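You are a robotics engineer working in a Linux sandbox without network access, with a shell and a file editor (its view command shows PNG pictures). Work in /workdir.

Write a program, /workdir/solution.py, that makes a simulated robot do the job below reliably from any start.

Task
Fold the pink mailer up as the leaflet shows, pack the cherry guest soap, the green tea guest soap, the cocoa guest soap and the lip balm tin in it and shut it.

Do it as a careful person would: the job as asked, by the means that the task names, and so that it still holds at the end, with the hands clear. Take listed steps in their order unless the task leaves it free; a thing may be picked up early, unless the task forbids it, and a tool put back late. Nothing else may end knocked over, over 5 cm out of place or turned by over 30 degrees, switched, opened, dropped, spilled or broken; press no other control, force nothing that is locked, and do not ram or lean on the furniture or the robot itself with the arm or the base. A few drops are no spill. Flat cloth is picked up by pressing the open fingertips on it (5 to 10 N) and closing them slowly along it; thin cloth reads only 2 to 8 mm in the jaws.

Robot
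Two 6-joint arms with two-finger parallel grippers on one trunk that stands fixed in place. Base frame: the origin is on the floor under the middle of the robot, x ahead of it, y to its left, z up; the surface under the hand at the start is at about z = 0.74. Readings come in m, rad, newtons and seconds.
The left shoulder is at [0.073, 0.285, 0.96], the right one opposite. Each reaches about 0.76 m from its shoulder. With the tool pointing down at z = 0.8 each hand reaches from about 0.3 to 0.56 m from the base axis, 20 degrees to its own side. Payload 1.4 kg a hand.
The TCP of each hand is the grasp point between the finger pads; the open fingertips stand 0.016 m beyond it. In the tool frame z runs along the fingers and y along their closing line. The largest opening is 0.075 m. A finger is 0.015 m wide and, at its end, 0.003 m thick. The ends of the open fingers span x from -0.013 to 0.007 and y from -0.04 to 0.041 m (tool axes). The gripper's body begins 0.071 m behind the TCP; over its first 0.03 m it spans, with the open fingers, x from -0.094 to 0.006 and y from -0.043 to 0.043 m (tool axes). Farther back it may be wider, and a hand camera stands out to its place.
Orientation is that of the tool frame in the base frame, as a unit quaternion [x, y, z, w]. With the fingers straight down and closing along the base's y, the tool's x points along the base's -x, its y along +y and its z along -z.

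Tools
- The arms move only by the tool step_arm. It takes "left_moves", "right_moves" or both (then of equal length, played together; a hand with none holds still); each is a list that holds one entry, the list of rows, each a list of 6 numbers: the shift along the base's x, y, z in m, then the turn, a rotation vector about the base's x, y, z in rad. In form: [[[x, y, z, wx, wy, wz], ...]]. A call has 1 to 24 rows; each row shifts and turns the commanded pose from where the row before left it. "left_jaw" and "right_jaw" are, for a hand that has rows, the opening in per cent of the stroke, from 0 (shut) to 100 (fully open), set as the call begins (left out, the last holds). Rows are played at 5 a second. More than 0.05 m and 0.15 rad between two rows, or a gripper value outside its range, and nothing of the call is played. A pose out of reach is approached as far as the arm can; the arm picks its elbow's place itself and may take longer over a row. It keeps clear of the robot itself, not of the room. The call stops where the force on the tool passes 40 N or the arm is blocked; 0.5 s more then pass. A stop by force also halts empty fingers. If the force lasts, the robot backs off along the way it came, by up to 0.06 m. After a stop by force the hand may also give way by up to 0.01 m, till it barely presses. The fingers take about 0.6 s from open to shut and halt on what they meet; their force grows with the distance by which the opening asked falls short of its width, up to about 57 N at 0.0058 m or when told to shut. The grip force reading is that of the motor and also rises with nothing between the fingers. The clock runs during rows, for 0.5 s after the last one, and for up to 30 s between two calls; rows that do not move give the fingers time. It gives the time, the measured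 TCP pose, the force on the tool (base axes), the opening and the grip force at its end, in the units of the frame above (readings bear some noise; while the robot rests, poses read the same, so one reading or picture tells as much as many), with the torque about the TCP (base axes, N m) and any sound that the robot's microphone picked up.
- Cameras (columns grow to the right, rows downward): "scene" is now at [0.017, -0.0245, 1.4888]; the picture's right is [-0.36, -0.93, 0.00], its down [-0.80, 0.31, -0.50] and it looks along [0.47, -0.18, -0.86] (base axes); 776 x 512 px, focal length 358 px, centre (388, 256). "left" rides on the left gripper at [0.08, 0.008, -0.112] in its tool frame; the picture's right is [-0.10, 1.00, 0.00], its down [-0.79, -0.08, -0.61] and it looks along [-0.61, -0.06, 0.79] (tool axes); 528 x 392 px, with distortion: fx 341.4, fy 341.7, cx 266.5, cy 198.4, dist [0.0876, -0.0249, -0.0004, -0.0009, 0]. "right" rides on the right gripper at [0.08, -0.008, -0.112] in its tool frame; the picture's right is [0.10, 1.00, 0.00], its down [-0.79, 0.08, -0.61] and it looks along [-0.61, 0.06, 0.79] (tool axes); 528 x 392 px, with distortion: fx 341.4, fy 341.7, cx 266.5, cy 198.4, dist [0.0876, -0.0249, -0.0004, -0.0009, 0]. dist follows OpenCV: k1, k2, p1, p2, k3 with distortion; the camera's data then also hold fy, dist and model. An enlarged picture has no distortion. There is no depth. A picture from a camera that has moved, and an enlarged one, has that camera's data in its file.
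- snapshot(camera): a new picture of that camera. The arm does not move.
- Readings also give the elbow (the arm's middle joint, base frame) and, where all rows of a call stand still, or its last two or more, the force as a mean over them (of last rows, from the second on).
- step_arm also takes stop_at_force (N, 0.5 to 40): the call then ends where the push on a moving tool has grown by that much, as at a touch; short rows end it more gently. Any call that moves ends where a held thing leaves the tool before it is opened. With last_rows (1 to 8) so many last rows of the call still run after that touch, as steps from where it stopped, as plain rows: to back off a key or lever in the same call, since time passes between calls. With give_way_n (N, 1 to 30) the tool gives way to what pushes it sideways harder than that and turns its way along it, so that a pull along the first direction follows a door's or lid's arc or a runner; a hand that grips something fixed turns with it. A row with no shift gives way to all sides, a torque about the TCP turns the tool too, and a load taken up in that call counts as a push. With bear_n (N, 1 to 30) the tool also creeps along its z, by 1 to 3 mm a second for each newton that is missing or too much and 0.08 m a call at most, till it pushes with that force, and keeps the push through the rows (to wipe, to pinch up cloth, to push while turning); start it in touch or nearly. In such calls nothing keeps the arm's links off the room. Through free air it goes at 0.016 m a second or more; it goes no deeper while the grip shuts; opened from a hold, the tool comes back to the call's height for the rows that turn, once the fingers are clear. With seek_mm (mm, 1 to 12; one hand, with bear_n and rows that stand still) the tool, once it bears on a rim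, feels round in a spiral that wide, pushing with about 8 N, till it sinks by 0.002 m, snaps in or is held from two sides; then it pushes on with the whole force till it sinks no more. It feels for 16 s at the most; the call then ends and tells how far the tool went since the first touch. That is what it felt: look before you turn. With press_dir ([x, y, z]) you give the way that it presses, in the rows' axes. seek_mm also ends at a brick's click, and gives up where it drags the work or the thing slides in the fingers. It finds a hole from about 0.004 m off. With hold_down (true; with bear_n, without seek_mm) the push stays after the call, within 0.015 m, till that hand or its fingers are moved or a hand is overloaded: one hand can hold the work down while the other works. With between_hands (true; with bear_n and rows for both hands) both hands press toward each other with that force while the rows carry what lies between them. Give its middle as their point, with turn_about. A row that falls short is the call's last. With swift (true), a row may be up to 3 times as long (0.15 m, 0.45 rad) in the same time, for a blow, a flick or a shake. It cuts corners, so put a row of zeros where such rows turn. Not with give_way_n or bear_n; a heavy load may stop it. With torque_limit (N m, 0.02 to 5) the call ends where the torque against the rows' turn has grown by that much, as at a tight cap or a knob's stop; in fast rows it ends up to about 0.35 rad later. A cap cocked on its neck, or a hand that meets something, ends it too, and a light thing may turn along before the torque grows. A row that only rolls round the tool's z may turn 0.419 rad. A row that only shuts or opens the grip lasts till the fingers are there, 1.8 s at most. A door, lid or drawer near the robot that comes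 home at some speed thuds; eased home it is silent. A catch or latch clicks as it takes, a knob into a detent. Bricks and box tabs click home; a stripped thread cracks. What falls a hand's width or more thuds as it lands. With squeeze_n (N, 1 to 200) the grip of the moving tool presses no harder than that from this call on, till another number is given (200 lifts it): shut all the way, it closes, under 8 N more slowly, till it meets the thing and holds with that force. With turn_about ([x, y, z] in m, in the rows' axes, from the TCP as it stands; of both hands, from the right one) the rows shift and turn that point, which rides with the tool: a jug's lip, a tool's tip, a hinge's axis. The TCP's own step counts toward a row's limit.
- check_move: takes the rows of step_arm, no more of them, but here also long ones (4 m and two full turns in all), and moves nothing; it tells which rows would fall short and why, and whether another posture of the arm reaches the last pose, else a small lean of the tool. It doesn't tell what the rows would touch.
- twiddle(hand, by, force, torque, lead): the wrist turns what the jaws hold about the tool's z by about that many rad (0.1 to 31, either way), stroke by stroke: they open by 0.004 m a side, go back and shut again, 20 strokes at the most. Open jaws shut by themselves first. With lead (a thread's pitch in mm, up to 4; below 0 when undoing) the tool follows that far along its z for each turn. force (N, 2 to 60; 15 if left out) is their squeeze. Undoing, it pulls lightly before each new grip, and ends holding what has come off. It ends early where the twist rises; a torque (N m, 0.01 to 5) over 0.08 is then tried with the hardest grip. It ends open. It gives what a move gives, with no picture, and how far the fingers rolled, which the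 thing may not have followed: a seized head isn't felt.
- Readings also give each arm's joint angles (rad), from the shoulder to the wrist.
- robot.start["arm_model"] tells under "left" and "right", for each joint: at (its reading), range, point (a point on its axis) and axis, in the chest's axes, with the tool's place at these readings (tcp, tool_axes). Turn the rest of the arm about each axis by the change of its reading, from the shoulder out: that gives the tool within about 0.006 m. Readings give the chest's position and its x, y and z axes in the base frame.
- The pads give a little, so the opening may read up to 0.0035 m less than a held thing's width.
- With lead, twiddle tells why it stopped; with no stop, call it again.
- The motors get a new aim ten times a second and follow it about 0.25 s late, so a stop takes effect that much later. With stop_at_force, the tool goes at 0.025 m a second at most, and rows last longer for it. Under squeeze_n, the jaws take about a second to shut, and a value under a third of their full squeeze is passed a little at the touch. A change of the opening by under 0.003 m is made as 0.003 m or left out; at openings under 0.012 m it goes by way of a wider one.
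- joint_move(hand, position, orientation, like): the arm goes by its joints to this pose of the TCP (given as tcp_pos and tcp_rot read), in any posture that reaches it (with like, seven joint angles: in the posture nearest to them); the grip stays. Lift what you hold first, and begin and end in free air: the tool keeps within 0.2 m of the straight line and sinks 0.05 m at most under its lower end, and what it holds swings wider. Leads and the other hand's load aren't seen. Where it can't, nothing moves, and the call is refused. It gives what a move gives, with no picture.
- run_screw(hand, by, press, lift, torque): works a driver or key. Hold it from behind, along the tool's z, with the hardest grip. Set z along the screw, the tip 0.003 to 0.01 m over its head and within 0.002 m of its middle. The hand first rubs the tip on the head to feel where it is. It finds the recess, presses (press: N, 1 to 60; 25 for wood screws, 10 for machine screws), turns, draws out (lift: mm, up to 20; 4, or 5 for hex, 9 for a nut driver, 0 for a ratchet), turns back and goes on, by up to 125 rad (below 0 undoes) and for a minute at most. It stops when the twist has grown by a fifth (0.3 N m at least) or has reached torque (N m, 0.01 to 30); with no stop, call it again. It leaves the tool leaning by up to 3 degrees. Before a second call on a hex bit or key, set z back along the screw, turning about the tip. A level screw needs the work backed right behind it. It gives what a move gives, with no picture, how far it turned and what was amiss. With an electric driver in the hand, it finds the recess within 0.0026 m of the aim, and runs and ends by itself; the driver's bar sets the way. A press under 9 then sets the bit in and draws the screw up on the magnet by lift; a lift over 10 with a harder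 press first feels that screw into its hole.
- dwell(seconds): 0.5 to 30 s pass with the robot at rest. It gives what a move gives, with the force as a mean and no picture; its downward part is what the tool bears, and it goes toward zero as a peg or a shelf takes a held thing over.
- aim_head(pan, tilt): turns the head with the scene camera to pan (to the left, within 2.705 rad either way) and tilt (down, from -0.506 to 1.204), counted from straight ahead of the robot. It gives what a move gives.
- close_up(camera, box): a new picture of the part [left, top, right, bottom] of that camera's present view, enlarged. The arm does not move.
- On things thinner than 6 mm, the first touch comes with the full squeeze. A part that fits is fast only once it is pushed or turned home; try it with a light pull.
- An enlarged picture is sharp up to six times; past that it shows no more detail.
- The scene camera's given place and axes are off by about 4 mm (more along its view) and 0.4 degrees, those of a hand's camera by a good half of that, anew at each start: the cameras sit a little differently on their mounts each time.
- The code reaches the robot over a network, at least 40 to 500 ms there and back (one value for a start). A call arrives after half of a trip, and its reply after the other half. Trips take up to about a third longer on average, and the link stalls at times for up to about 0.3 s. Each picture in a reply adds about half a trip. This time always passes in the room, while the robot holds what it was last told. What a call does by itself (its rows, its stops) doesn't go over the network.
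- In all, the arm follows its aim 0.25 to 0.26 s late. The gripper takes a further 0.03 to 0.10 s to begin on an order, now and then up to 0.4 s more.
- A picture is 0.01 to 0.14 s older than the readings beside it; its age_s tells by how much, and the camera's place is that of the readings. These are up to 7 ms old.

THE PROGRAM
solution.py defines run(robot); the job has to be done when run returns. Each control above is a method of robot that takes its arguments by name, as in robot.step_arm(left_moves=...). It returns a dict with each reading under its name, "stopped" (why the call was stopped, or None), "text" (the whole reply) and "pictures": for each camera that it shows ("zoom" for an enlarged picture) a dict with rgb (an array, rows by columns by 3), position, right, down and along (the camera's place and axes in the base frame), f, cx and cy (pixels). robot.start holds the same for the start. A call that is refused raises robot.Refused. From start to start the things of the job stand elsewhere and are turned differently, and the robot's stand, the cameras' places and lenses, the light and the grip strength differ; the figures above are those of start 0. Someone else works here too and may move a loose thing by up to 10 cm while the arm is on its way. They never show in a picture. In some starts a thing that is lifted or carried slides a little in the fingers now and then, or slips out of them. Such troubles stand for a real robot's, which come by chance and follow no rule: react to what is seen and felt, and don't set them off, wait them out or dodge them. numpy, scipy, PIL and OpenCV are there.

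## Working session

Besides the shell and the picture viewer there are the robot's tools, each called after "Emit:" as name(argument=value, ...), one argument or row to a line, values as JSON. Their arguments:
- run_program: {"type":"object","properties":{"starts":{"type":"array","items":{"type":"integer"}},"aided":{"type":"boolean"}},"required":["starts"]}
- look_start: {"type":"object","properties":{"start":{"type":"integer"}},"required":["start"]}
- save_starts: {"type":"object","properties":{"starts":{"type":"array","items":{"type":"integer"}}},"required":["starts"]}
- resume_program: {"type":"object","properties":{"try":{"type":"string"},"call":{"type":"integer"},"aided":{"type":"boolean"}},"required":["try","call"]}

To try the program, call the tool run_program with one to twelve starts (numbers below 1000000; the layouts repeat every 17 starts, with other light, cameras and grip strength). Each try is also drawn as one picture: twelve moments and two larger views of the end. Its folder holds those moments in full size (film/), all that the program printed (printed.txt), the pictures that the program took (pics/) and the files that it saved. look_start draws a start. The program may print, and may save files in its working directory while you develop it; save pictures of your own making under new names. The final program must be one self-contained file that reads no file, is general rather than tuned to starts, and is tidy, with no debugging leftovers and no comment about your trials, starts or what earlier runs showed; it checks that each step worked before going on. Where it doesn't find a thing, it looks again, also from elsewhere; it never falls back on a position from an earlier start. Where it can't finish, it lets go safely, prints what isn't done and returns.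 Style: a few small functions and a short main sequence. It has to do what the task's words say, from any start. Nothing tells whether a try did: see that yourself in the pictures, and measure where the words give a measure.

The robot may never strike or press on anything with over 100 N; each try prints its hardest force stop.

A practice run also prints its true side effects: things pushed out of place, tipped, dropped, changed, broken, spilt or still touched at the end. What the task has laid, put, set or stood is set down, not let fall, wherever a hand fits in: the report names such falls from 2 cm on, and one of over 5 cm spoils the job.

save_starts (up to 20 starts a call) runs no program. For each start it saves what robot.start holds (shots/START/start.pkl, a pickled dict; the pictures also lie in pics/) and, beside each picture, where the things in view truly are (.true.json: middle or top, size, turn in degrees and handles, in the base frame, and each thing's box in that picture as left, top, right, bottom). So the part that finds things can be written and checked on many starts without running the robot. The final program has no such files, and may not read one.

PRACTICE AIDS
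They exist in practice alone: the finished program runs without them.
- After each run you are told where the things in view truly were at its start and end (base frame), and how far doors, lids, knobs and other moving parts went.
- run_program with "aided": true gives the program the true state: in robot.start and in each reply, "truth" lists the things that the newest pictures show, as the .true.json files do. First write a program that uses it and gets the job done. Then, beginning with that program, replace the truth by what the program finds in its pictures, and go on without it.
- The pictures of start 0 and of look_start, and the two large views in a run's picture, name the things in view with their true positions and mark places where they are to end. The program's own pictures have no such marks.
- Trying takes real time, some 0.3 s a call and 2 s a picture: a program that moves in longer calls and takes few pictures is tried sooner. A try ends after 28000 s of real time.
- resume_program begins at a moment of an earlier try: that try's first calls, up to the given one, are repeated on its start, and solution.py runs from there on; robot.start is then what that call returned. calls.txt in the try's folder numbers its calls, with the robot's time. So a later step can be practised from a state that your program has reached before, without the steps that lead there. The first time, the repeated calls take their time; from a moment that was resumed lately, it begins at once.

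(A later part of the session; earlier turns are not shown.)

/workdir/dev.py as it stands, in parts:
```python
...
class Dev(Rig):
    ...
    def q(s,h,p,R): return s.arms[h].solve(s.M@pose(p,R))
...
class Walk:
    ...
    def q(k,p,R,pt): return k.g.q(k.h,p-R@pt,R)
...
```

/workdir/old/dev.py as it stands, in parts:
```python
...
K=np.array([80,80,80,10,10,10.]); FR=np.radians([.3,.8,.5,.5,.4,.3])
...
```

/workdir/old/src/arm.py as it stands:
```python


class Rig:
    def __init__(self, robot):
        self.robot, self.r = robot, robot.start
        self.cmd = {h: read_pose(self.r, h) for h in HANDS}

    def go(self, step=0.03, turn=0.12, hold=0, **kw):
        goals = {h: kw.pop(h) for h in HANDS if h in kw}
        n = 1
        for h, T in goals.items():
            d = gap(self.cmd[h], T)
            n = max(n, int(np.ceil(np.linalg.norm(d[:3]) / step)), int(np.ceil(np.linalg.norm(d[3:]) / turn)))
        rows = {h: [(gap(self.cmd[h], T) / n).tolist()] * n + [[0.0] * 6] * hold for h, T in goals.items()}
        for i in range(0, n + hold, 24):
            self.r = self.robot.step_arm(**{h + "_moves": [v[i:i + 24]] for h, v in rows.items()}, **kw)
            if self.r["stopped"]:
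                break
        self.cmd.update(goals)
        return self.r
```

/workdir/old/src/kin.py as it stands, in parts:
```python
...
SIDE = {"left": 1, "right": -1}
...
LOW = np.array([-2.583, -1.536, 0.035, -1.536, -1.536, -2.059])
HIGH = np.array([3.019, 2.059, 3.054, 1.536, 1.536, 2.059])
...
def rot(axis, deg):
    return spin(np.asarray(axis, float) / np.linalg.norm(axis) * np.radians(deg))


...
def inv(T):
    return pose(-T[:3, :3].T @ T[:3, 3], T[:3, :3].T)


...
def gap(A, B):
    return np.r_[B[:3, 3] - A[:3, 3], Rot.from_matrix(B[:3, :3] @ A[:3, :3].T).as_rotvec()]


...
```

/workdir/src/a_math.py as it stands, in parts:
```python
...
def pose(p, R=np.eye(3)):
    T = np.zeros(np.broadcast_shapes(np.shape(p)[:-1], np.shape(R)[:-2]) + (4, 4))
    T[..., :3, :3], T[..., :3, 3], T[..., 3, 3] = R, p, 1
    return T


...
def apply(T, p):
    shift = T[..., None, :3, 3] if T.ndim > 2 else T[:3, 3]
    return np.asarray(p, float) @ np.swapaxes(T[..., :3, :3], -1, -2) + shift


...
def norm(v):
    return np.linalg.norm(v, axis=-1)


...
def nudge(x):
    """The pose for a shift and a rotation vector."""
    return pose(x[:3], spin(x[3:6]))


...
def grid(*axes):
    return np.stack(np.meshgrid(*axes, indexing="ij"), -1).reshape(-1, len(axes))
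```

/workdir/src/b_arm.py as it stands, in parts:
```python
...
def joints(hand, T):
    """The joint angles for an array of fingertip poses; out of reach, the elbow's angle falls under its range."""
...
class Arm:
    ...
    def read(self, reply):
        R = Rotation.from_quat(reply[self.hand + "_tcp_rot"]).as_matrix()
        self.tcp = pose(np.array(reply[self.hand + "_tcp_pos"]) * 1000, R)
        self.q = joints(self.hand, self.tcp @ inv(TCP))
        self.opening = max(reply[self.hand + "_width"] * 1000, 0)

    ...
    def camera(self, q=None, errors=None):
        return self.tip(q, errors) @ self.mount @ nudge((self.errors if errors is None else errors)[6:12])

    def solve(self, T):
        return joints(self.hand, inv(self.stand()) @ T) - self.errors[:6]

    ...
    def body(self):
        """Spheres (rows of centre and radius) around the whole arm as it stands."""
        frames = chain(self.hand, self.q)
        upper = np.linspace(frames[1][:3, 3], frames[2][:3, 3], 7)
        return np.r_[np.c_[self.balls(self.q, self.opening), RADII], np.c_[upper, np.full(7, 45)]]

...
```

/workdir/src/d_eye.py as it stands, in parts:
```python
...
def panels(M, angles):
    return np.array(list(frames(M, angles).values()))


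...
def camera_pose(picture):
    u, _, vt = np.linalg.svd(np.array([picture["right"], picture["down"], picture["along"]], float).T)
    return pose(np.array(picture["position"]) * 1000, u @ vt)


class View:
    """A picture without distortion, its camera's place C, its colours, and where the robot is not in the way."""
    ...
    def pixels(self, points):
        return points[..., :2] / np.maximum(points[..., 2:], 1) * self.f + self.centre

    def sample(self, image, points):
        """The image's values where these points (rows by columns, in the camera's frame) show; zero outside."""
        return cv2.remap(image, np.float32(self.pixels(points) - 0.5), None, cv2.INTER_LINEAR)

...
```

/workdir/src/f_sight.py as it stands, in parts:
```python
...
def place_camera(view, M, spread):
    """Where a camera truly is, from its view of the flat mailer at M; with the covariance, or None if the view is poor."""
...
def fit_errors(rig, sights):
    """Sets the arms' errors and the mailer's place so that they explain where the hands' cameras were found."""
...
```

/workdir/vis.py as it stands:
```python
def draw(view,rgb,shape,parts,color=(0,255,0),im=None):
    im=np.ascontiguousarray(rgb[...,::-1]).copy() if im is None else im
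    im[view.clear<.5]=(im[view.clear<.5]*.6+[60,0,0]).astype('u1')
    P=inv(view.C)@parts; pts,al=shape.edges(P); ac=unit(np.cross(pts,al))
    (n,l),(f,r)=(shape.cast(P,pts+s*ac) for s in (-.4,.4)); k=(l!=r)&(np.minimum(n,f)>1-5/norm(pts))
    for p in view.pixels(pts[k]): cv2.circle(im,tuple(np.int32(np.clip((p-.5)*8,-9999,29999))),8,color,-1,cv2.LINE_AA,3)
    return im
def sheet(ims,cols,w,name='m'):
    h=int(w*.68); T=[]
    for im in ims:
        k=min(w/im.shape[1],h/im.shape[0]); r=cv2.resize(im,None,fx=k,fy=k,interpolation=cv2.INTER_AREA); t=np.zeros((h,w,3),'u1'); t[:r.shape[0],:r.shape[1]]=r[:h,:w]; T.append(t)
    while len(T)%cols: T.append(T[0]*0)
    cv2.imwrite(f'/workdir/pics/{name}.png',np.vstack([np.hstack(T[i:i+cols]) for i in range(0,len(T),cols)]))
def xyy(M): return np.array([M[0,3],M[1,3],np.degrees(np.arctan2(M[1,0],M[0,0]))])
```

Emit:
run_program(
  starts=[0,12,4,1,14],
  aided=true,
)

```text
start 0: the program ran to its end; ended at 54 s after 49 calls; force stops 0; side effects: none; picture: runs/120_start0/film.png
truly, at the start (base frame, m): pink mailer middle [0.461, -0.183, 0.741], turned -96.0 degrees; cherry guest soap middle [0.39, 0.135, 0.757], turned -88.0 degrees; pink mailer inside top [0.465, -0.183, 0.743], turned -96.0 degrees; green tea guest soap middle [0.489, 0.139, 0.757], turned -88.0 degrees; cocoa guest soap middle [0.352, -0.506, 0.757], turned -110.0 degrees; lip balm tin middle [0.446, -0.54, 0.757], turned -110.0 degrees; pink mailer right front ear middle [0.354, -0.301, 0.741], turned to -0.0 degrees (shut 90.0, open 0.0); pink mailer left front ear middle [0.38, -0.045, 0.741], turned to -0.0 degrees (shut 90.0, open 0.0); pink mailer right wall top middle [0.444, -0.352, 0.741], turned to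 0.0 degrees (shut 90.0, open 0.0); pink mailer right outer wall middle [0.448, -0.317, 0.741], turned to 0.0 degrees (shut 90.0, open 0.0); pink mailer right inner wall middle [0.441, -0.386, 0.741], turned to 0.0 degrees (shut 90.0, open 0.0); pink mailer front wall middle [0.366, -0.173, 0.741], turned to 0.0 degrees (shut 90.0, open 0.0); order board middle [0.439, 0.137, 0.744], turned -88.0 degrees; pink mailer left wall top middle [0.478, -0.014, 0.741], turned to 0.0 degrees (shut 90.0, open 0.0); pink mailer left inner wall middle [0.481, 0.021, 0.741], turned to 0.0 degrees (shut 90.0, open 0.0); sample board middle [0.399, -0.523, 0.744], turned -110.0 degrees
truly, at the end (base frame, m): pink mailer middle [0.461, -0.183, 0.741], turned -96.0 degrees; cherry guest soap middle [0.39, 0.135, 0.757], turned -88.0 degrees; pink mailer inside top [0.465, -0.183, 0.743], turned -96.0 degrees; green tea guest soap middle [0.489, 0.139, 0.757], turned -88.0 degrees; cocoa guest soap middle [0.352, -0.506, 0.757], turned -110.0 degrees; lip balm tin middle [0.446, -0.54, 0.757], turned -110.0 degrees; order board middle [0.439, 0.137, 0.744], turned -88.0 degrees; sample board middle [0.399, -0.523, 0.744], turned -110.0 degrees; pink mailer left inner wall middle [0.481, 0.021, 0.741], turned to 0.0 degrees (shut 90.0, open 0.0); pink mailer left wall top middle [0.478, -0.014, 0.741], turned to 0.0 degrees (shut 90.0, open 0.0); pink mailer right inner wall middle [0.441, -0.386, 0.741], turned to 0.0 degrees (shut 90.0, open 0.0); pink mailer left outer wall middle [0.474, -0.048, 0.741], turned to 0.0 degrees (shut 90.0, open 0.0); pink mailer right wall top middle [0.444, -0.352, 0.741], turned to 0.0 degrees (shut 90.0, open 0.0); pink mailer left front ear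 middle [0.38, -0.045, 0.741], turned to -0.0 degrees (shut 90.0, open 0.0); pink mailer left back ear middle [0.567, -0.064, 0.741], turned to 0.0 degrees (shut 90.0, open 0.0); pink mailer right outer wall middle [0.448, -0.317, 0.741], turned to 0.0 degrees (shut 90.0, open 0.0)
truly, parts that move: pink mailer right front ear turns from 90 (shut) to 0 (open) degrees: -0 at the start, -0 to -0 on the way, -0 at the end; pink mailer left front ear turns from 90 (shut) to 0 (open) degrees: -0 at the start, -0 to -0 on the way, -0 at the end; pink mailer right wall top turns from 90 (shut) to 0 (open) degrees: 0 at the start, 0 to 0 on the way, 0 at the end; pink mailer right outer wall turns from 90 (shut) to 0 (open) degrees: 0 at the start, 0 to 0 on the way, 0 at the end; pink mailer right inner wall turns from 90 (shut) to 0 (open) degrees: 0 at the start, 0 to 0 on the way, 0 at the end; pink mailer front wall turns from 90 (shut) to 0 (open) degrees: 0 at the start, 0 to 0 on the way, 0 at the end; pink mailer left wall top turns from 90 (shut) to 0 (open) degrees: 0 at the start, 0 to 0 on the way, 0 at the end; pink mailer left inner wall turns from 90 (shut) to 0 (open) degrees: 0 at the start, 0 to 0 on the way, 0 at the end

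start 12: the program ran to its end; ended at 66 s after 49 calls; force stops 0; side effects: none; picture: runs/120_start12/film.png
truly, at the start (base frame, m): pink mailer middle [0.326, 0.039, 0.741], turned -133.0 degrees; cherry guest soap middle [0.286, 0.295, 0.757], turned -73.0 degrees; pink mailer inside top [0.329, 0.037, 0.743], turned -133.0 degrees; green tea guest soap middle [0.381, 0.325, 0.757], turned -73.0 degrees; cocoa guest soap middle [0.426, -0.349, 0.757], turned 67.0 degrees; lip balm tin middle [0.334, -0.31, 0.757], turned 67.0 degrees; pink mailer right back ear middle [0.308, -0.119, 0.741], turned to 0.0 degrees (shut 90.0, open 0.0); pink mailer right lid wing middle [0.388, -0.175, 0.741], turned to 0.0 degrees (shut 90.0, open 0.0); pink mailer front wall middle [0.256, 0.104, 0.741], turned to 0.0 degrees (shut 90.0, open 0.0); pink mailer right outer wall middle [0.235, -0.06, 0.741], turned to 0.0 degrees (shut 90.0, open 0.0); pink mailer left front ear middle [0.344, 0.198, 0.741], turned to -0.0 degrees (shut 90.0, open 0.0); pink mailer left outer wall middle [0.418, 0.139, 0.741], turned to 0.0 degrees (shut 90.0, open 0.0); pink mailer back wall middle [0.397, -0.025, 0.741], turned to -0.0 degrees (shut 90.0, open 0.0); pink mailer left wall top middle [0.441, 0.164, 0.741], turned to 0.0 degrees (shut 90.0, open 0.0); pink mailer lid middle [0.466, -0.089, 0.741], turned to 0.0 degrees (shut 90.0, open 0.0); pink mailer left inner wall middle [0.465, 0.19, 0.741], turned to 0.0 degrees (shut 90.0, open 0.0)
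truly, at the end (base frame, m): pink mailer middle [0.326, 0.039, 0.741], turned -133.0 degrees; cherry guest soap middle [0.286, 0.295, 0.757], turned -73.0 degrees; pink mailer inside top [0.329, 0.037, 0.743], turned -133.0 degrees; green tea guest soap middle [0.381, 0.325, 0.757], turned -73.0 degrees; cocoa guest soap middle [0.426, -0.349, 0.757], turned 67.0 degrees; lip balm tin middle [0.334, -0.31, 0.757], turned 67.0 degrees; order board middle [0.334, 0.31, 0.744], turned -73.0 degrees; sample board middle [0.38, -0.33, 0.744], turned 67.0 degrees; pink mailer left front ear middle [0.344, 0.198, 0.741], turned to -0.0 degrees (shut 90.0, open 0.0); pink mailer right lid wing middle [0.388, -0.175, 0.741], turned to 0.0 degrees (shut 90.0, open 0.0); pink mailer left inner wall middle [0.465, 0.19, 0.741], turned to 0.0 degrees (shut 90.0, open 0.0); pink mailer left wall top middle [0.441, 0.164, 0.741], turned to 0.0 degrees (shut 90.0, open 0.0); pink mailer left outer wall middle [0.418, 0.139, 0.741], turned to 0.0 degrees (shut 90.0, open 0.0); pink mailer right back ear middle [0.308, -0.119, 0.741], turned to 0.0 degrees (shut 90.0, open 0.0); pink mailer front wall middle [0.256, 0.104, 0.741], turned to 0.0 degrees (shut 90.0, open 0.0); pink mailer tuck flap middle [0.532, -0.15, 0.741], turned to -0.0 degrees (shut 90.0, open 0.0)
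truly, parts that move: pink mailer right back ear turns from 90 (shut) to 0 (open) degrees: 0 at the start, 0 to 0 on the way, 0 at the end; pink mailer right lid wing turns from 90 (shut) to 0 (open) degrees: 0 at the start, 0 to 0 on the way, 0 at the end; pink mailer front wall turns from 90 (shut) to 0 (open) degrees: 0 at the start, 0 to 0 on the way, 0 at the end; pink mailer right outer wall turns from 90 (shut) to 0 (open) degrees: 0 at the start, 0 to 0 on the way, 0 at the end; pink mailer left front ear turns from 90 (shut) to 0 (open) degrees: -0 at the start, -0 to -0 on the way, -0 at the end; pink mailer left outer wall turns from 90 (shut) to 0 (open) degrees: 0 at the start, 0 to 0 on the way, 0 at the end; pink mailer back wall turns from 90 (shut) to 0 (open) degrees: -0 at the start, -0 to -0 on the way, -0 at the end; pink mailer left wall top turns from 90 (shut) to 0 (open) degrees: 0 at the start, 0 to 0 on the way, 0 at the end

start 4: the program ran to its end; ended at 56 s after 51 calls; force stops 0; side effects: none; picture: runs/120_start4/film.png
truly, at the start (base frame, m): pink mailer middle [0.362, -0.065, 0.741], turned -116.0 degrees; cherry guest soap middle [0.425, 0.294, 0.757], turned 129.0 degrees; pink mailer inside top [0.366, -0.066, 0.743], turned -116.0 degrees; green tea guest soap middle [0.348, 0.23, 0.757], turned 129.0 degrees; cocoa guest soap middle [0.361, -0.372, 0.757], turned 97.0 degrees; lip balm tin middle [0.262, -0.385, 0.757], turned 97.0 degrees; pink mailer right outer wall middle [0.303, -0.186, 0.741], turned to 0.0 degrees (shut 90.0, open 0.0); pink mailer right wall top middle [0.288, -0.217, 0.741], turned to 0.0 degrees (shut 90.0, open 0.0); pink mailer left front ear middle [0.334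, 0.092, 0.741], turned to -0.0 degrees (shut 90.0, open 0.0); pink mailer right front ear middle [0.222, -0.139, 0.741], turned to -0.0 degrees (shut 90.0, open 0.0); pink mailer right inner wall middle [0.273, -0.248, 0.741], turned to 0.0 degrees (shut 90.0, open 0.0); pink mailer front wall middle [0.277, -0.023, 0.741], turned to 0.0 degrees (shut 90.0, open 0.0); pink mailer right back ear middle [0.391, -0.221, 0.741], turned to 0.0 degrees (shut 90.0, open 0.0); pink mailer left outer wall middle [0.422, 0.057, 0.741], turned to 0.0 degrees (shut 90.0, open 0.0); pink mailer left wall top middle [0.437, 0.088, 0.741], turned to 0.0 degrees (shut 90.0, open 0.0); pink mailer back wall middle [0.449, -0.106, 0.741], turned to -0.0 degrees (shut 90.0, open 0.0)
truly, at the end (base frame, m): pink mailer middle [0.362, -0.065, 0.741], turned -116.0 degrees; cherry guest soap middle [0.425, 0.294, 0.757], turned 129.0 degrees; pink mailer inside top [0.366, -0.066, 0.743], turned -116.0 degrees; green tea guest soap middle [0.348, 0.23, 0.757], turned 129.0 degrees; cocoa guest soap middle [0.361, -0.372, 0.757], turned 97.0 degrees; lip balm tin middle [0.262, -0.385, 0.757], turned 97.0 degrees; sample board middle [0.311, -0.378, 0.744], turned 97.0 degrees; order board middle [0.386, 0.262, 0.744], turned 129.0 degrees; pink mailer left front ear middle [0.334, 0.092, 0.741], turned to -0.0 degrees (shut 90.0, open 0.0); pink mailer right inner wall middle [0.273, -0.248, 0.741], turned to 0.0 degrees (shut 90.0, open 0.0); pink mailer left inner wall middle [0.452, 0.119, 0.741], turned to 0.0 degrees (shut 90.0, open 0.0); pink mailer left wall top middle [0.437, 0.088, 0.741], turned to 0.0 degrees (shut 90.0, open 0.0); pink mailer right wall top middle [0.288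, -0.217, 0.741], turned to 0.0 degrees (shut 90.0, open 0.0); pink mailer left outer wall middle [0.422, 0.057, 0.741], turned to 0.0 degrees (shut 90.0, open 0.0); pink mailer right outer wall middle [0.303, -0.186, 0.741], turned to 0.0 degrees (shut 90.0, open 0.0); pink mailer right back ear middle [0.391, -0.221, 0.741], turned to 0.0 degrees (shut 90.0, open 0.0)
truly, parts that move: pink mailer right outer wall turns from 90 (shut) to 0 (open) degrees: 0 at the start, 0 to 0 on the way, 0 at the end; pink mailer right wall top turns from 90 (shut) to 0 (open) degrees: 0 at the start, 0 to 0 on the way, 0 at the end; pink mailer left front ear turns from 90 (shut) to 0 (open) degrees: -0 at the start, -0 to -0 on the way, -0 at the end; pink mailer right front ear turns from 90 (shut) to 0 (open) degrees: -0 at the start, -0 to -0 on the way, -0 at the end; pink mailer right inner wall turns from 90 (shut) to 0 (open) degrees: 0 at the start, 0 to 0 on the way, 0 at the end; pink mailer front wall turns from 90 (shut) to 0 (open) degrees: 0 at the start, 0 to 0 on the way, 0 at the end; pink mailer right back ear turns from 90 (shut) to 0 (open) degrees: 0 at the start, 0 to 0 on the way, 0 at the end; pink mailer left outer wall turns from 90 (shut) to 0 (open) degrees: 0 at the start, 0 to 0 on the way, 0 at the end

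start 1: the program ran to its end; ended at 52 s after 49 calls; force stops 0; side effects: none; picture: runs/120_start1/film.png
truly, at the start (base frame, m): pink mailer middle [0.461, 0.047, 0.741], turned -68.0 degrees; cherry guest soap middle [0.43, 0.373, 0.757], turned -103.0 degrees; pink mailer inside top [0.465, 0.048, 0.743], turned -68.0 degrees; green tea guest soap middle [0.527, 0.349, 0.757], turned -103.0 degrees; cocoa guest soap middle [0.421, -0.3, 0.757], turned -90.0 degrees; lip balm tin middle [0.521, -0.3, 0.757], turned -90.0 degrees; pink mailer left inner wall middle [0.384, 0.236, 0.741], turned to 0.0 degrees (shut 90.0, open 0.0); pink mailer left wall top middle [0.397, 0.204, 0.741], turned to 0.0 degrees (shut 90.0, open 0.0); pink mailer left outer wall middle [0.41, 0.172, 0.741], turned to 0.0 degrees (shut 90.0, open 0.0); pink mailer front wall middle [0.373, 0.011, 0.741], turned to 0.0 degrees (shut 90.0, open 0.0); pink mailer right front ear middle [0.422, -0.108, 0.741], turned to -0.0 degrees (shut 90.0, open 0.0); pink mailer left front ear middle [0.325, 0.131, 0.741], turned to -0.0 degrees (shut 90.0, open 0.0); pink mailer left back ear middle [0.5, 0.201, 0.741], turned to 0.0 degrees (shut 90.0, open 0.0); order board middle [0.479, 0.361, 0.744], turned -103.0 degrees; pink mailer right outer wall middle [0.512, -0.078, 0.741], turned to 0.0 degrees (shut 90.0, open 0.0); pink mailer right wall top middle [0.525, -0.111, 0.741], turned to 0.0 degrees (shut 90.0, open 0.0)
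truly, at the end (base frame, m): pink mailer middle [0.461, 0.047, 0.741], turned -68.0 degrees; cherry guest soap middle [0.43, 0.373, 0.757], turned -103.0 degrees; pink mailer inside top [0.465, 0.048, 0.743], turned -68.0 degrees; green tea guest soap middle [0.527, 0.349, 0.757], turned -103.0 degrees; cocoa guest soap middle [0.421, -0.3, 0.757], turned -90.0 degrees; lip balm tin middle [0.521, -0.3, 0.757], turned -90.0 degrees; sample board middle [0.471, -0.3, 0.744], turned -90.0 degrees; order board middle [0.479, 0.361, 0.744], turned -103.0 degrees; pink mailer left lid wing middle [0.595, 0.225, 0.741], turned to 0.0 degrees (shut 90.0, open 0.0); pink mailer left back ear middle [0.5, 0.201, 0.741], turned to 0.0 degrees (shut 90.0, open 0.0); pink mailer right inner wall middle [0.538, -0.142, 0.741], turned to 0.0 degrees (shut 90.0, open 0.0); pink mailer left inner wall middle [0.384, 0.236, 0.741], turned to 0.0 degrees (shut 90.0, open 0.0); pink mailer left wall top middle [0.397, 0.204, 0.741], turned to 0.0 degrees (shut 90.0, open 0.0); pink mailer right wall top middle [0.525, -0.111, 0.741], turned to 0.0 degrees (shut 90.0, open 0.0); pink mailer left outer wall middle [0.41, 0.172, 0.741], turned to 0.0 degrees (shut 90.0, open 0.0); pink mailer right front ear middle [0.422, -0.108, 0.741], turned to -0.0 degrees (shut 90.0, open 0.0)
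truly, parts that move: pink mailer left inner wall turns from 90 (shut) to 0 (open) degrees: 0 at the start, 0 to 0 on the way, 0 at the end; pink mailer left wall top turns from 90 (shut) to 0 (open) degrees: 0 at the start, 0 to 0 on the way, 0 at the end; pink mailer left outer wall turns from 90 (shut) to 0 (open) degrees: 0 at the start, 0 to 0 on the way, 0 at the end; pink mailer front wall turns from 90 (shut) to 0 (open) degrees: 0 at the start, 0 to 0 on the way, 0 at the end; pink mailer right front ear turns from 90 (shut) to 0 (open) degrees: -0 at the start, -0 to -0 on the way, -0 at the end; pink mailer left front ear turns from 90 (shut) to 0 (open) degrees: -0 at the start, -0 to -0 on the way, -0 at the end; pink mailer left back ear turns from 90 (shut) to 0 (open) degrees: 0 at the start, 0 to 0 on the way, 0 at the end; pink mailer right outer wall turns from 90 (shut) to 0 (open) degrees: 0 at the start, 0 to 0 on the way, 0 at the end

start 14: the program ran to its end; ended at 56 s after 50 calls; force stops 0; side effects: none; picture: runs/120_start14/film.png
truly, at the start (base frame, m): pink mailer middle [0.412, -0.109, 0.741], turned -109.0 degrees; cherry guest soap middle [0.509, 0.232, 0.757], turned 64.0 degrees; pink mailer inside top [0.416, -0.11, 0.743], turned -109.0 degrees; green tea guest soap middle [0.419, 0.276, 0.757], turned 64.0 degrees; cocoa guest soap middle [0.371, -0.4, 0.757], turned -90.0 degrees; lip balm tin middle [0.471, -0.4, 0.757], turned -90.0 degrees; pink mailer right outer wall middle [0.367, -0.236, 0.741], turned to 0.0 degrees (shut 90.0, open 0.0); pink mailer right wall top middle [0.356, -0.269, 0.741], turned to 0.0 degrees (shut 90.0, open 0.0); pink mailer right inner wall middle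 [0.344, -0.302, 0.741], turned to 0.0 degrees (shut 90.0, open 0.0); pink mailer right back ear middle [0.458, -0.261, 0.741], turned to 0.0 degrees (shut 90.0, open 0.0); pink mailer right front ear middle [0.28, -0.199, 0.741], turned to -0.0 degrees (shut 90.0, open 0.0); sample board middle [0.421, -0.4, 0.744], turned -90.0 degrees; pink mailer back wall middle [0.502, -0.14, 0.741], turned to -0.0 degrees (shut 90.0, open 0.0); pink mailer front wall middle [0.322, -0.077, 0.741], turned to 0.0 degrees (shut 90.0, open 0.0); pink mailer right lid wing middle [0.554, -0.281, 0.741], turned to 0.0 degrees (shut 90.0, open 0.0); pink mailer left front ear middle [0.365, 0.044, 0.741], turned to -0.0 degrees (shut 90.0, open 0.0)
truly, at the end (base frame, m): pink mailer middle [0.412, -0.109, 0.741], turned -109.0 degrees; cherry guest soap middle [0.509, 0.232, 0.757], turned 64.0 degrees; pink mailer inside top [0.416, -0.11, 0.743], turned -109.0 degrees; green tea guest soap middle [0.419, 0.276, 0.757], turned 64.0 degrees; cocoa guest soap middle [0.371, -0.4, 0.757], turned -90.0 degrees; lip balm tin middle [0.471, -0.4, 0.757], turned -90.0 degrees; sample board middle [0.421, -0.4, 0.744], turned -90.0 degrees; order board middle [0.464, 0.254, 0.744], turned 64.0 degrees; pink mailer right back ear middle [0.458, -0.261, 0.741], turned to 0.0 degrees (shut 90.0, open 0.0); pink mailer right lid wing middle [0.554, -0.281, 0.741], turned to 0.0 degrees (shut 90.0, open 0.0); pink mailer right inner wall middle [0.344, -0.302, 0.741], turned to 0.0 degrees (shut 90.0, open 0.0); pink mailer right wall top middle [0.356, -0.269, 0.741], turned to 0.0 degrees (shut 90.0, open 0.0); pink mailer right outer wall middle [0.367, -0.236, 0.741], turned to 0.0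 degrees (shut 90.0, open 0.0); pink mailer left inner wall middle [0.479, 0.084, 0.741], turned to 0.0 degrees (shut 90.0, open 0.0); pink mailer left wall top middle [0.468, 0.051, 0.741], turned to 0.0 degrees (shut 90.0, open 0.0); pink mailer left front ear middle [0.365, 0.044, 0.741], turned to -0.0 degrees (shut 90.0, open 0.0)
truly, parts that move: pink mailer right outer wall turns from 90 (shut) to 0 (open) degrees: 0 at the start, 0 to 0 on the way, 0 at the end; pink mailer right wall top turns from 90 (shut) to 0 (open) degrees: 0 at the start, 0 to 0 on the way, 0 at the end; pink mailer right inner wall turns from 90 (shut) to 0 (open) degrees: 0 at the start, 0 to 0 on the way, 0 at the end; pink mailer right back ear turns from 90 (shut) to 0 (open) degrees: 0 at the start, 0 to 0 on the way, 0 at the end; pink mailer right front ear turns from 90 (shut) to 0 (open) degrees: -0 at the start, -0 to -0 on the way, -0 at the end; pink mailer back wall turns from 90 (shut) to 0 (open) degrees: -0 at the start, -0 to -0 on the way, -0 at the end; pink mailer front wall turns from 90 (shut) to 0 (open) degrees: 0 at the start, 0 to 0 on the way, 0 at the end; pink mailer right lid wing turns from 90 (shut) to 0 (open) degrees: 0 at the start, 0 to 0 on the way, 0 at the end
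```

```bash
cd /workdir; for d in $(ls -d runs/* | tail -5); do echo $d $(head -1 $d/log.txt) $(tail -1 $d/log.txt) poor $(grep -c poor $d/log.txt) stops $(grep -c False $d/log.txt); done; cat $d/log.txt | cut -c1-90 | tail -24
```

```text
runs/120_start0 6700 start 447.9873046875 6765 end 54.1 66.03402614593506 poor 0 stops 0
runs/120_start1 6700 start 438.05859375 6761 end 52.4 61.80950617790222 poor 0 stops 0
runs/120_start12 6699 start 266.4609375 6770 end 65.4 71.82628870010376 poor 18 stops 0
runs/120_start14 6700 start 550.8955078125 6766 end 56.1 66.2874813079834 poor 0 stops 0
runs/120_start4 6717 start 578.67578125 6784 end 55.6 67.17616868019104 poor 1 stops 0
6748   fly right 1 True 1.7s [-0.3  0.7 -0.4  0.1  0.4 -0.4] None
6750 right 0.9628714834827852
6751   fly right 1 True 2.2s [-0.2 -0.8  0.4 -0.1 -0.2 -0.8] None
6752 right 0.9405580710876379
6754   fly right 1 True 2.7s [ 0.3 -1.1  0.1 -0.6  0.9  0.9] None
6756 right 0.9527496674636541
6757   fly right 1 True 2.2s [-0.   0.4 -0.5 -0.  -0.4  0.2] None
6758 right poor
6760   fly right 1 True 3.1s [-0.4 -0.6  0.9 -0.7 -0.7  0.5] None
6761 right 0.9995390607971844
6764   fly right 1 True 2.8s [-0.3 -1.1  1.4 -0.9 -0.6  0.5] None
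6765 right 1.0157421722274227
6767   fly right 1 True 2.3s [ 0.2  0.7  0.3 -0.2  0.6  0.3] None
6768 right 0.9978862262631163
6770   fly right 1 True 2.3s [-0.5  0.4 -0.8  0.  -1.2 -0.6] None
6771 right 0.9729804250865158
6772   fly right 1 True 2.1s [ 0.9  0.2 -0.2 -1.2  1.   0.9] None
6773 right 0.9600387235713919
6776   fly right 1 True 2.9s [ 0.6 -0.5  0.7 -0.3 -0.4 -0.1] None
6778   fly left 1 True 1.6s [-0.2 -0.6 -0.1 -0.2 -0.2 -0.3] None
6780   fly left 1 True 1.4s [ 0.   1.  -0.6 -0.6 -0.3  0.1] None
6782   fly right 1 True 1.5s [-0.1  0.2 -0.4  0.7  0.7  0.7] None
6783   fly right 1 True 1.6s [-0.1 -1.   1.6 -0.9 -0.4 -0.2] None
6784 end 55.6 67.17616868019104
```

```bash
cd /workdir && cat > t.py <<'E'
exec(open('/workdir/dev.py').read()); exec(open('/workdir/vis.py').read())
class F0:
    def __init__(s,st): s.start=st
st,pics,sights,M,err=pickle.load(open('/workdir/runs/120_start12/rec.pkl','rb')); print(xyy(M))
g=Rig(F0(st)); ims=[]
p=st['pictures']['scene']; v=View(p,camera_pose(p),np.concatenate([a.body() for a in g.arms.values()])); ims.append(draw(v,p['rgb'],MAILER,panels(M,{})))
for cam,r,qs in pics[:18:4]:
    p=r['pictures']['zoom']
    for h in SIDE: g.arms[h].q,g.arms[h].opening=qs[h]
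    a=g.arms[cam]; a.q=joints(cam,camera_pose(p)@inv(a.mount)); v=View(p,a.camera(),np.concatenate([a.body() for a in g.arms.values()]))
    ims.append(draw(v,p['rgb'],MAILER,panels(M,{})))
sheet(ims,3,520)
E
python3 t.py
```

```text
[438.4   1.4  29.2]
```

View /workdir/pics/m.png

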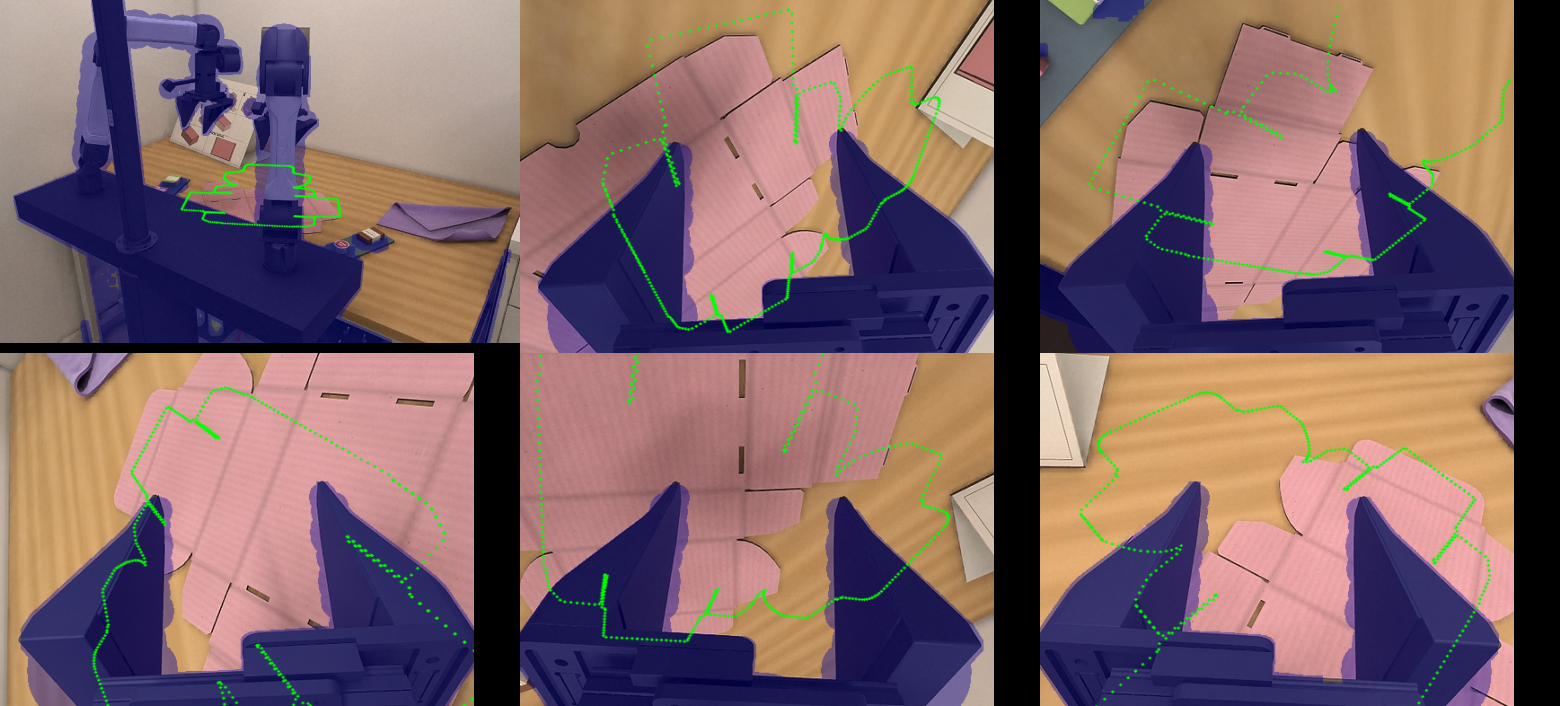

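```bash
cd /workdir && cat >> vis.py <<'E'
class F0:
    def __init__(s,st): s.start=st
def load(run):
    st,pics,sights,M,err=pickle.load(open(f'/workdir/runs/{run}/rec.pkl','rb')); g=Rig(F0(st)); g.scene=camera_pose(st['pictures']['scene'])
    t=[t for t in st['truth'] if t['name']=='pink mailer'][0]; g.true=pose([*np.array(t['centre'][:2])*1e3,740],rot(Z,t['yaw']+90)); g.M=g.true
    def view(k):
        cam,r,qs=pics[k]; p=r['pictures']['zoom']
        for h in SIDE: g.arms[h].q,g.arms[h].opening=qs[h]
        C=g.scene
        if cam!='scene': a=g.arms[cam]; a.q=joints(cam,camera_pose(p)@inv(a.mount)); C=a.camera()
        v=View(p,C,np.concatenate([a.body() for a in g.arms.values()])); v.rgb=p['rgb']; v.cam=cam; return v
    return g,view,pics
E
cat > t.py <<'E'
exec(open('/workdir/dev.py').read()); exec(open('/workdir/vis.py').read())
for n in (1,14,0,4,12):
    g,view,pics=load(f'120_start{n}'); S=[]
    for k in range(18):
        v=view(k); s=place_camera(v,g.M,[20]*3+[.07]*3)
        if s: S.append((v.cam,g.arms[v.cam].q,*s))
    for scale in (1,.1):
        S2=[(h,q,f,c*scale) for h,q,f,c in S]; g.M=g.true
        for a in g.arms.values(): a.errors=np.zeros(17)
        chi=fit_errors(g,S2); full={h:a.errors for h,a in g.arms.items()}; Mf=g.M
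        work={h:g.arms[h].solve(g.M@pose(grid([-100,60],[-100,100],[30])[:,None],ANY_WAY[(ANY_WAY[:,2,2]<-.6)][::7])).reshape(-1,6) for h in SIDE}
        work={h:q[((q>LOW+.1)&(q<HIGH-.1)).all(1)] for h,q in work.items()}
        tip=lambda h,e,M:(inv(M)@g.arms[h].tip(work[h],e))[:,:3,3]
        o=f'{n} n={len(S)} sc{scale} chi {chi:.2f} M{xyy(g.M)-xyy(g.true)}'
        if n in (1,14):
            cal=pickle.load(open(f'/workdir/cal_{n}.pkl','rb'))
            for h in SIDE: e=cal[h][:17].copy(); e[12:15]*=1e3; d=tip(h,full[h],Mf)-tip(h,e,g.true); o+=f' vs old {d.mean(0)}±{d.std(0)}'
        D=[]
        for drop_ in range(3):
            fit_errors(g,[s for i,s in enumerate(S2) if i%3!=drop_]); D+=[np.sqrt(((tip(h,g.arms[h].errors,g.M)-tip(h,full[h],Mf))**2).sum(1).mean()) for h in SIDE]
        print(o,'drop1/3',np.array(D))
E
python3 t.py
```

```text
1 n=18 sc1 chi 0.80 M[6.2 5.4 0.9] vs old [-0.5 -0.4  1.5]±[0.1 0.1 0.3] vs old [ 0.6 -1.  -0.3]±[0.3 0.2 0.6] drop1/3 [1.2 0.9 0.8 0.7 1.1 2.1]
1 n=18 sc0.1 chi 1.24 M[6.1 5.5 0.9] vs old [-0.4 -0.3  1.6]±[0.1 0.1 0.3] vs old [ 0.7 -1.  -0.5]±[0.5 0.2 0.7] drop1/3 [1.8 1.2 0.8 0.5 1.2 1.7]
14 n=16 sc1 chi 0.83 M[ 2.1 -1.4 -0.2] vs old [-0.6  0.4  1.9]±[0.4 0.4 0.5] vs old [-1.2 -0.1  1.9]±[0.6 0.6 0.4] drop1/3 [1.  1.1 0.5 0.8 0.7 0.5]
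14 n=16 sc0.1 chi 1.30 M[ 2.3 -1.6 -0.3] vs old [-0.9  0.6  2.2]±[0.5 0.3 0.7] vs old [-0.9 -0.2  1.7]±[0.6 0.6 0.4] drop1/3 [1.1 0.8 0.5 0.7 0.7 1.2]
0 n=16 sc1 chi 1.49 M[-5.5  0.1  0. ] drop1/3 [0.9 2.7 0.7 0.9 0.9 3.5]
0 n=16 sc0.1 chi 2.35 M[-4.9  0.9  0. ] drop1/3 [0.7 1.9 0.6 0.6 1.3 4.1]
4 n=17 sc1 chi 0.98 M[7.1 2.4 0.5] drop1/3 [1.8 1.4 0.9 0.8 0.7 2.6]
4 n=17 sc0.1 chi 1.65 M[7.  1.7 0.5] drop1/3 [1.5 1.3 0.6 1.3 1.1 2.7]
12 n=15 sc1 chi 0.84 M[-6.9  4.5  1.3] drop1/3 [1.1 0.9 0.8 2.  0.7 1.4]
12 n=15 sc0.1 chi 1.49 M[-7.2  4.9  1.2] drop1/3 [1.1 1.  1.1 1.5 0.7 1.1]
```

```bash
cd /workdir && cat > t.py <<'E'
exec(open('/workdir/dev.py').read()); exec(open('/workdir/vis.py').read())
ims=[]
for n in (0,4):
    g,view,pics=load(f'120_start{n}'); S=[];K=[]
    for k in range(18):
        v=view(k); s=place_camera(v,g.M,[20]*3+[.07]*3)
        if s: S.append((v.cam,g.arms[v.cam].q,*s)); K.append(k)
    fit_errors(g,S)
    for k in range(18):
        v=view(k)
        x,cov,cnt,sh=fit(MAILER,[v],[v.pink],lambda x:panels(v.C@inv(v.C@nudge(x))@g.M,{}),[20]*3+[.07]*3,(10,6,3,2,2))
        a=g.arms[v.cam]; d=gap(a.tip(),v.C@nudge(x)@inv(v.C)@a.tip()); bad=k not in K
        if k in K: d2=gap(v.C@nudge(x),g.M@S[K.index(k)][2]); bad=norm(d2[:3])>3
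        if n==0 or bad: print(n,k,'in' if k in K else '--',cnt,f'{sh:.2f}',d[:3],np.degrees(d[3:]),np.degrees(a.q).round(),'BAD' if bad else '')
        if bad: ims.append(draw(v,v.rgb,MAILER,panels(g.M,{})))
    if n==0:
        for k in range(20,24): v=view(k); ims.append(v.rgb[...,::-1])
sheet(ims,4,450)
E
python3 t.py
```

```text
0 0 in 164 0.73 [ 0.4  0.5 -0.3] [ 0.1 -0.1 -0.2] [ 31.  58.  52.  70. -39.  17.] 
0 1 in 140 0.69 [0.5 0.4 0.1] [-0.1  0.3  0.2] [ 49.  49.  56.  68.  18. -27.] 
0 2 in 168 0.81 [ 0.2  1.2 -0.5] [-0.3  0.  -0. ] [ 68.  63.  46.  67.  59. -69.] 
0 3 in 139 0.75 [0.9 0.9 0.5] [0.1 0.1 0.1] [ 71.  42.  97.  12.  55. -65.] 
0 4 in 130 0.71 [-0.7 -0.8 -0. ] [-0.   0.  -0.1] [ 51.  25. 135. -36.  26. -98.] 
0 5 in 128 0.70 [-0.4 -0.6 -0.1] [-0.  -0.1 -0.1] [ 43.  39.  78.  32.   2. -93.] 
0 6 in 134 0.74 [-0.4 -1.9  0.6] [ 0.2 -0.   0.1] [ 31.  41.  94.  15. -54.  91.] 
0 7 in 123 0.69 [-1.1 -1.7  1.5] [0.3 0.1 0.1] [ 57.  31. 104.   6.  -2. 102.] 
0 8 in 145 0.68 [ 0.8 -1.7  1.5] [0.2 0.1 0.3] [ 57.  56.  43.  60.  -1. 102.] 
0 9 in 127 0.63 [1.3 1.  3. ] [ 0.4 -0.1 -0.3] [ 40.   6. 132.  35.  39. -22.] 
0 10 in 95 0.78 [ 0.1 -1.7 -0.7] [ 0.6 -0.7 -0.1] [ 40.  46.  79.  72.  58. -85.] 
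0 11 in 181 0.65 [-1.4 -0.4 -0. ] [-0.2 -0.  -0.1] [ -14.   40.   74.   68.  -10. -103.] 
0 12 -- 118 0.62 [-0.7 -0.6  1.6] [ 0.2  0.  -0.4] [   4.    7.  133.    1.    2. -102.] BAD
0 13 in 207 0.77 [-1.1 -1.3 -0.7] [-0.9  0.5  0.3] [  56.   11.  154.  -17.   65. -100.] 
0 14 in 172 0.70 [-1.7 -1.7 -1.2] [ 0.3 -0.4  0.2] [-21.  37.  84.  72. -48.  77.] 
0 15 in 179 0.68 [-1.2 -0.9  2. ] [ 0.5 -0.   0.2] [29. 44. 66. 70. 10. 89.] 
0 16 in 181 0.70 [ 0.7 -0.1 -0.6] [ 0.3  0.1 -0.1] [-21.  28. 126.   3. -67. 100.] 
0 17 -- 132 0.78 [ 1.5 -3.4  3.2] [ 0.7 -0.  -0.1] [ 17.  -6. 142.  14.  -1.  94.] BAD
4 11 in 106 0.63 [ 0.9  2.6 -0.5] [-0.2 -0.2  0.5] [ -0.  34.  99.  64. -58.  95.] BAD
4 12 -- 106 0.52 [ 1.  -0.1 -1.2] [-0.  -0.2 -0.2] [ 12. -11. 156.  -4. -36.  99.] BAD
4 14 in 170 0.89 [-1.5 -1.3  1.2] [ 0.4 -0.3 -0.1] [ 61.  45.  80.  72.  58. -78.] BAD
```

View /workdir/pics/m.png

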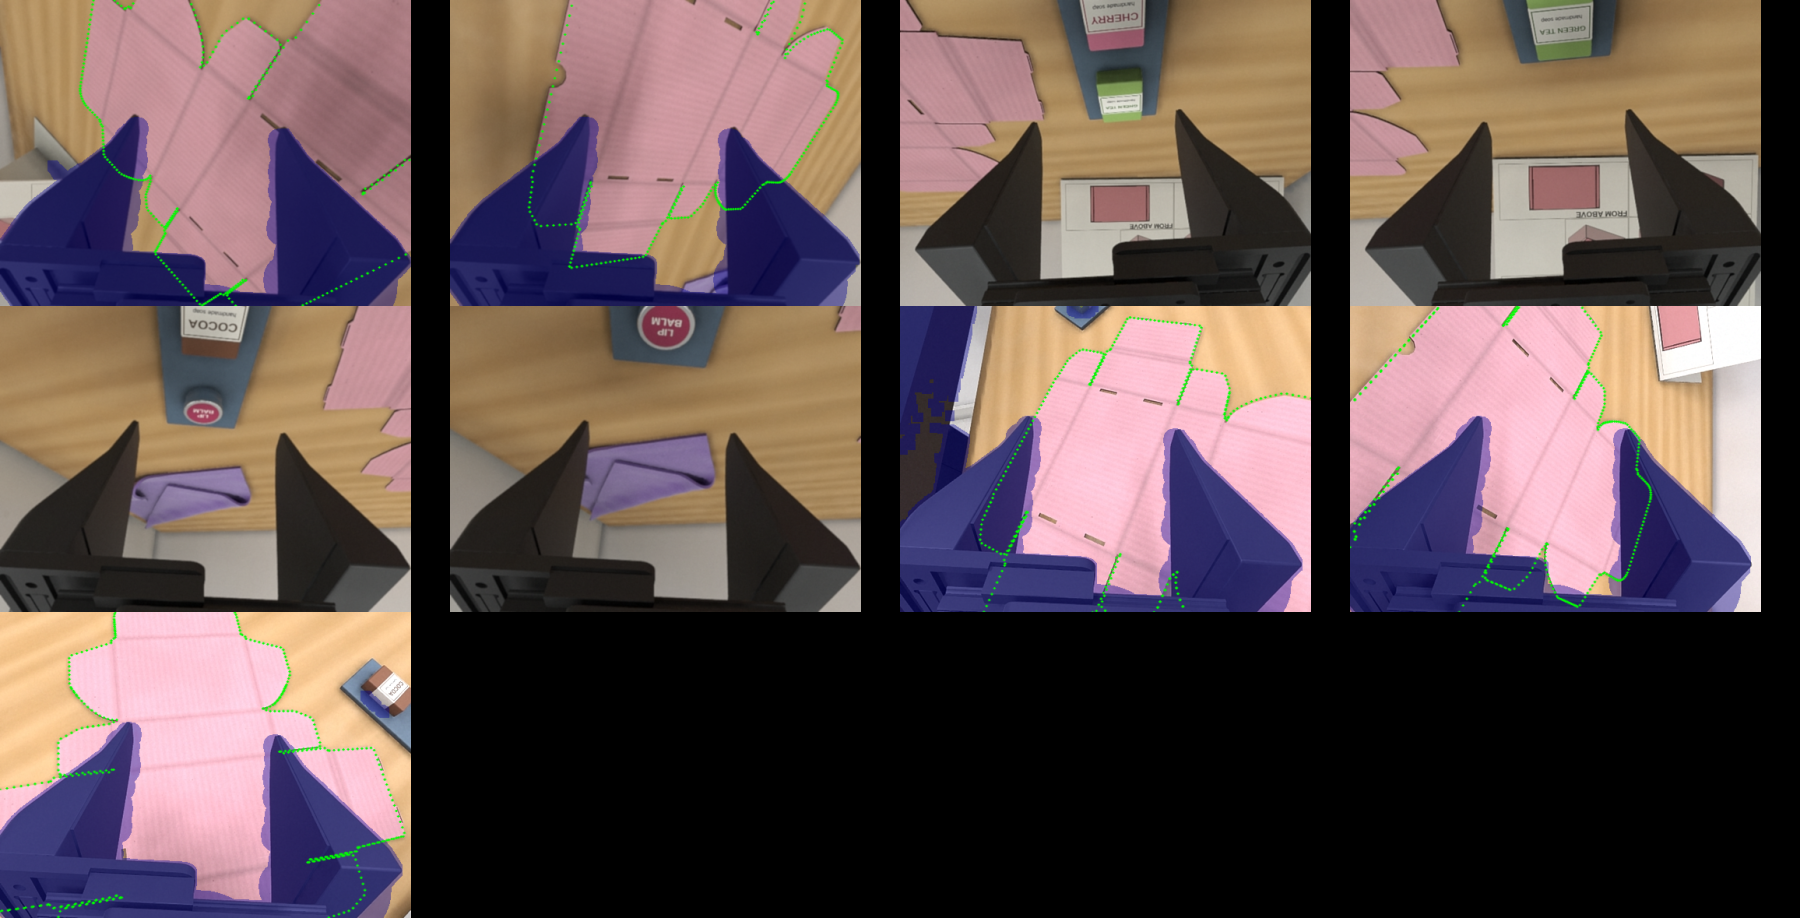

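```bash
cd /workdir && cat > t.py <<'E'
exec(open('/workdir/dev.py').read()); exec(open('/workdir/vis.py').read())
np.set_printoptions(precision=2,suppress=True,linewidth=220)
from collections import defaultdict
D=defaultdict(list); ims=[]
for n in (0,1,4,14):
    g,view,pics=load(f'120_start{n}'); st,_,_,M,err=pickle.load(open(f'/workdir/runs/120_start{n}/rec.pkl','rb'))
    for h in SIDE: g.arms[h].errors=err[h]
    W=M@inv(g.true); T={t['name']:t for r in [st]+[p[1] for p in pics] for t in r.get('truth',[]) if ('soap' in t['name'] or 'tin' in t['name']) and 'goal' not in t['name']}
    for k in range(len(pics)):
        v=view(k)
        if v.cam=='scene': continue
        for name,t in T.items():
            P=W@pose(np.array(t['centre'])*1e3,rot(Z,t['yaw']+90)); tin='tin' in name
            for lab,pts in ((name[:6],[(13,0,9),(-13,0,9),(0,13,9),(0,-13,9)] if tin else [(25,0,9),(-25,0,9),(25,8,9),(-25,-8,9)]),('band',[] if tin else [(10,15,9),(-10,-15,9),(10,-15,9),(-10,15,9)]),('board',[(0,36,-9),(0,-36,-9)])):
                if not pts: continue
                p=apply(inv(v.C)@P,pts)[None]
                if v.sample(v.clear*0+1,p).min()>.99 and (lab=='board' or v.sample(v.clear,p).min()>.99): D[lab].append([np.median(v.sample(im,p)) for im in (v.red,v.blue,v.light)])
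            c=v.pixels(apply(inv(v.C)@P,[0,0,9])); r=int(55*v.f/apply(inv(v.C)@P,[0,0,9])[2])
            if r<c[0]<528-r and r<c[1]<200 and n in (1,14) and r>45: ims.append(cv2.resize(v.rgb[int(c[1])-r:int(c[1])+r,int(c[0])-r:int(c[0])+r,::-1],(300,300),interpolation=cv2.INTER_CUBIC))
    if n==1: print([ (t['name'],t['size']) for t in T.values()])
for k,v in D.items(): print(k,len(v),*np.percentile(v,[20,50,80],axis=0))
sheet(ims[:10],5,330)
E
python3 t.py
```

```text
[('cherry guest soap', [0.042, 0.062, 0.018]), ('green tea guest soap', [0.042, 0.062, 0.018]), ('cocoa guest soap', [0.042, 0.062, 0.018]), ('lip balm tin', [0.038, 0.038, 0.018])]
cocoa  6 [ 0.31 -0.23 -0.55] [ 0.32 -0.22 -0.45] [ 0.32 -0.2  -0.42]
band 29 [ 0.01 -0.1   0.15] [ 0.04 -0.07  0.27] [ 0.06 -0.04  0.36]
board 80 [-0.11 -0.06 -1.03] [ 0.01 -0.01 -0.66] [ 0.08  0.09 -0.26]
lip ba 9 [ 0.47  0.09 -0.71] [ 0.6   0.16 -0.53] [ 0.8   0.29 -0.35]
cherry 6 [ 0.44  0.13 -0.05] [ 0.46  0.15 -0.04] [ 0.46  0.16 -0.03]
green  1 [-0.16 -0.52  0.25] [-0.16 -0.52  0.25] [-0.16 -0.52  0.25]
```

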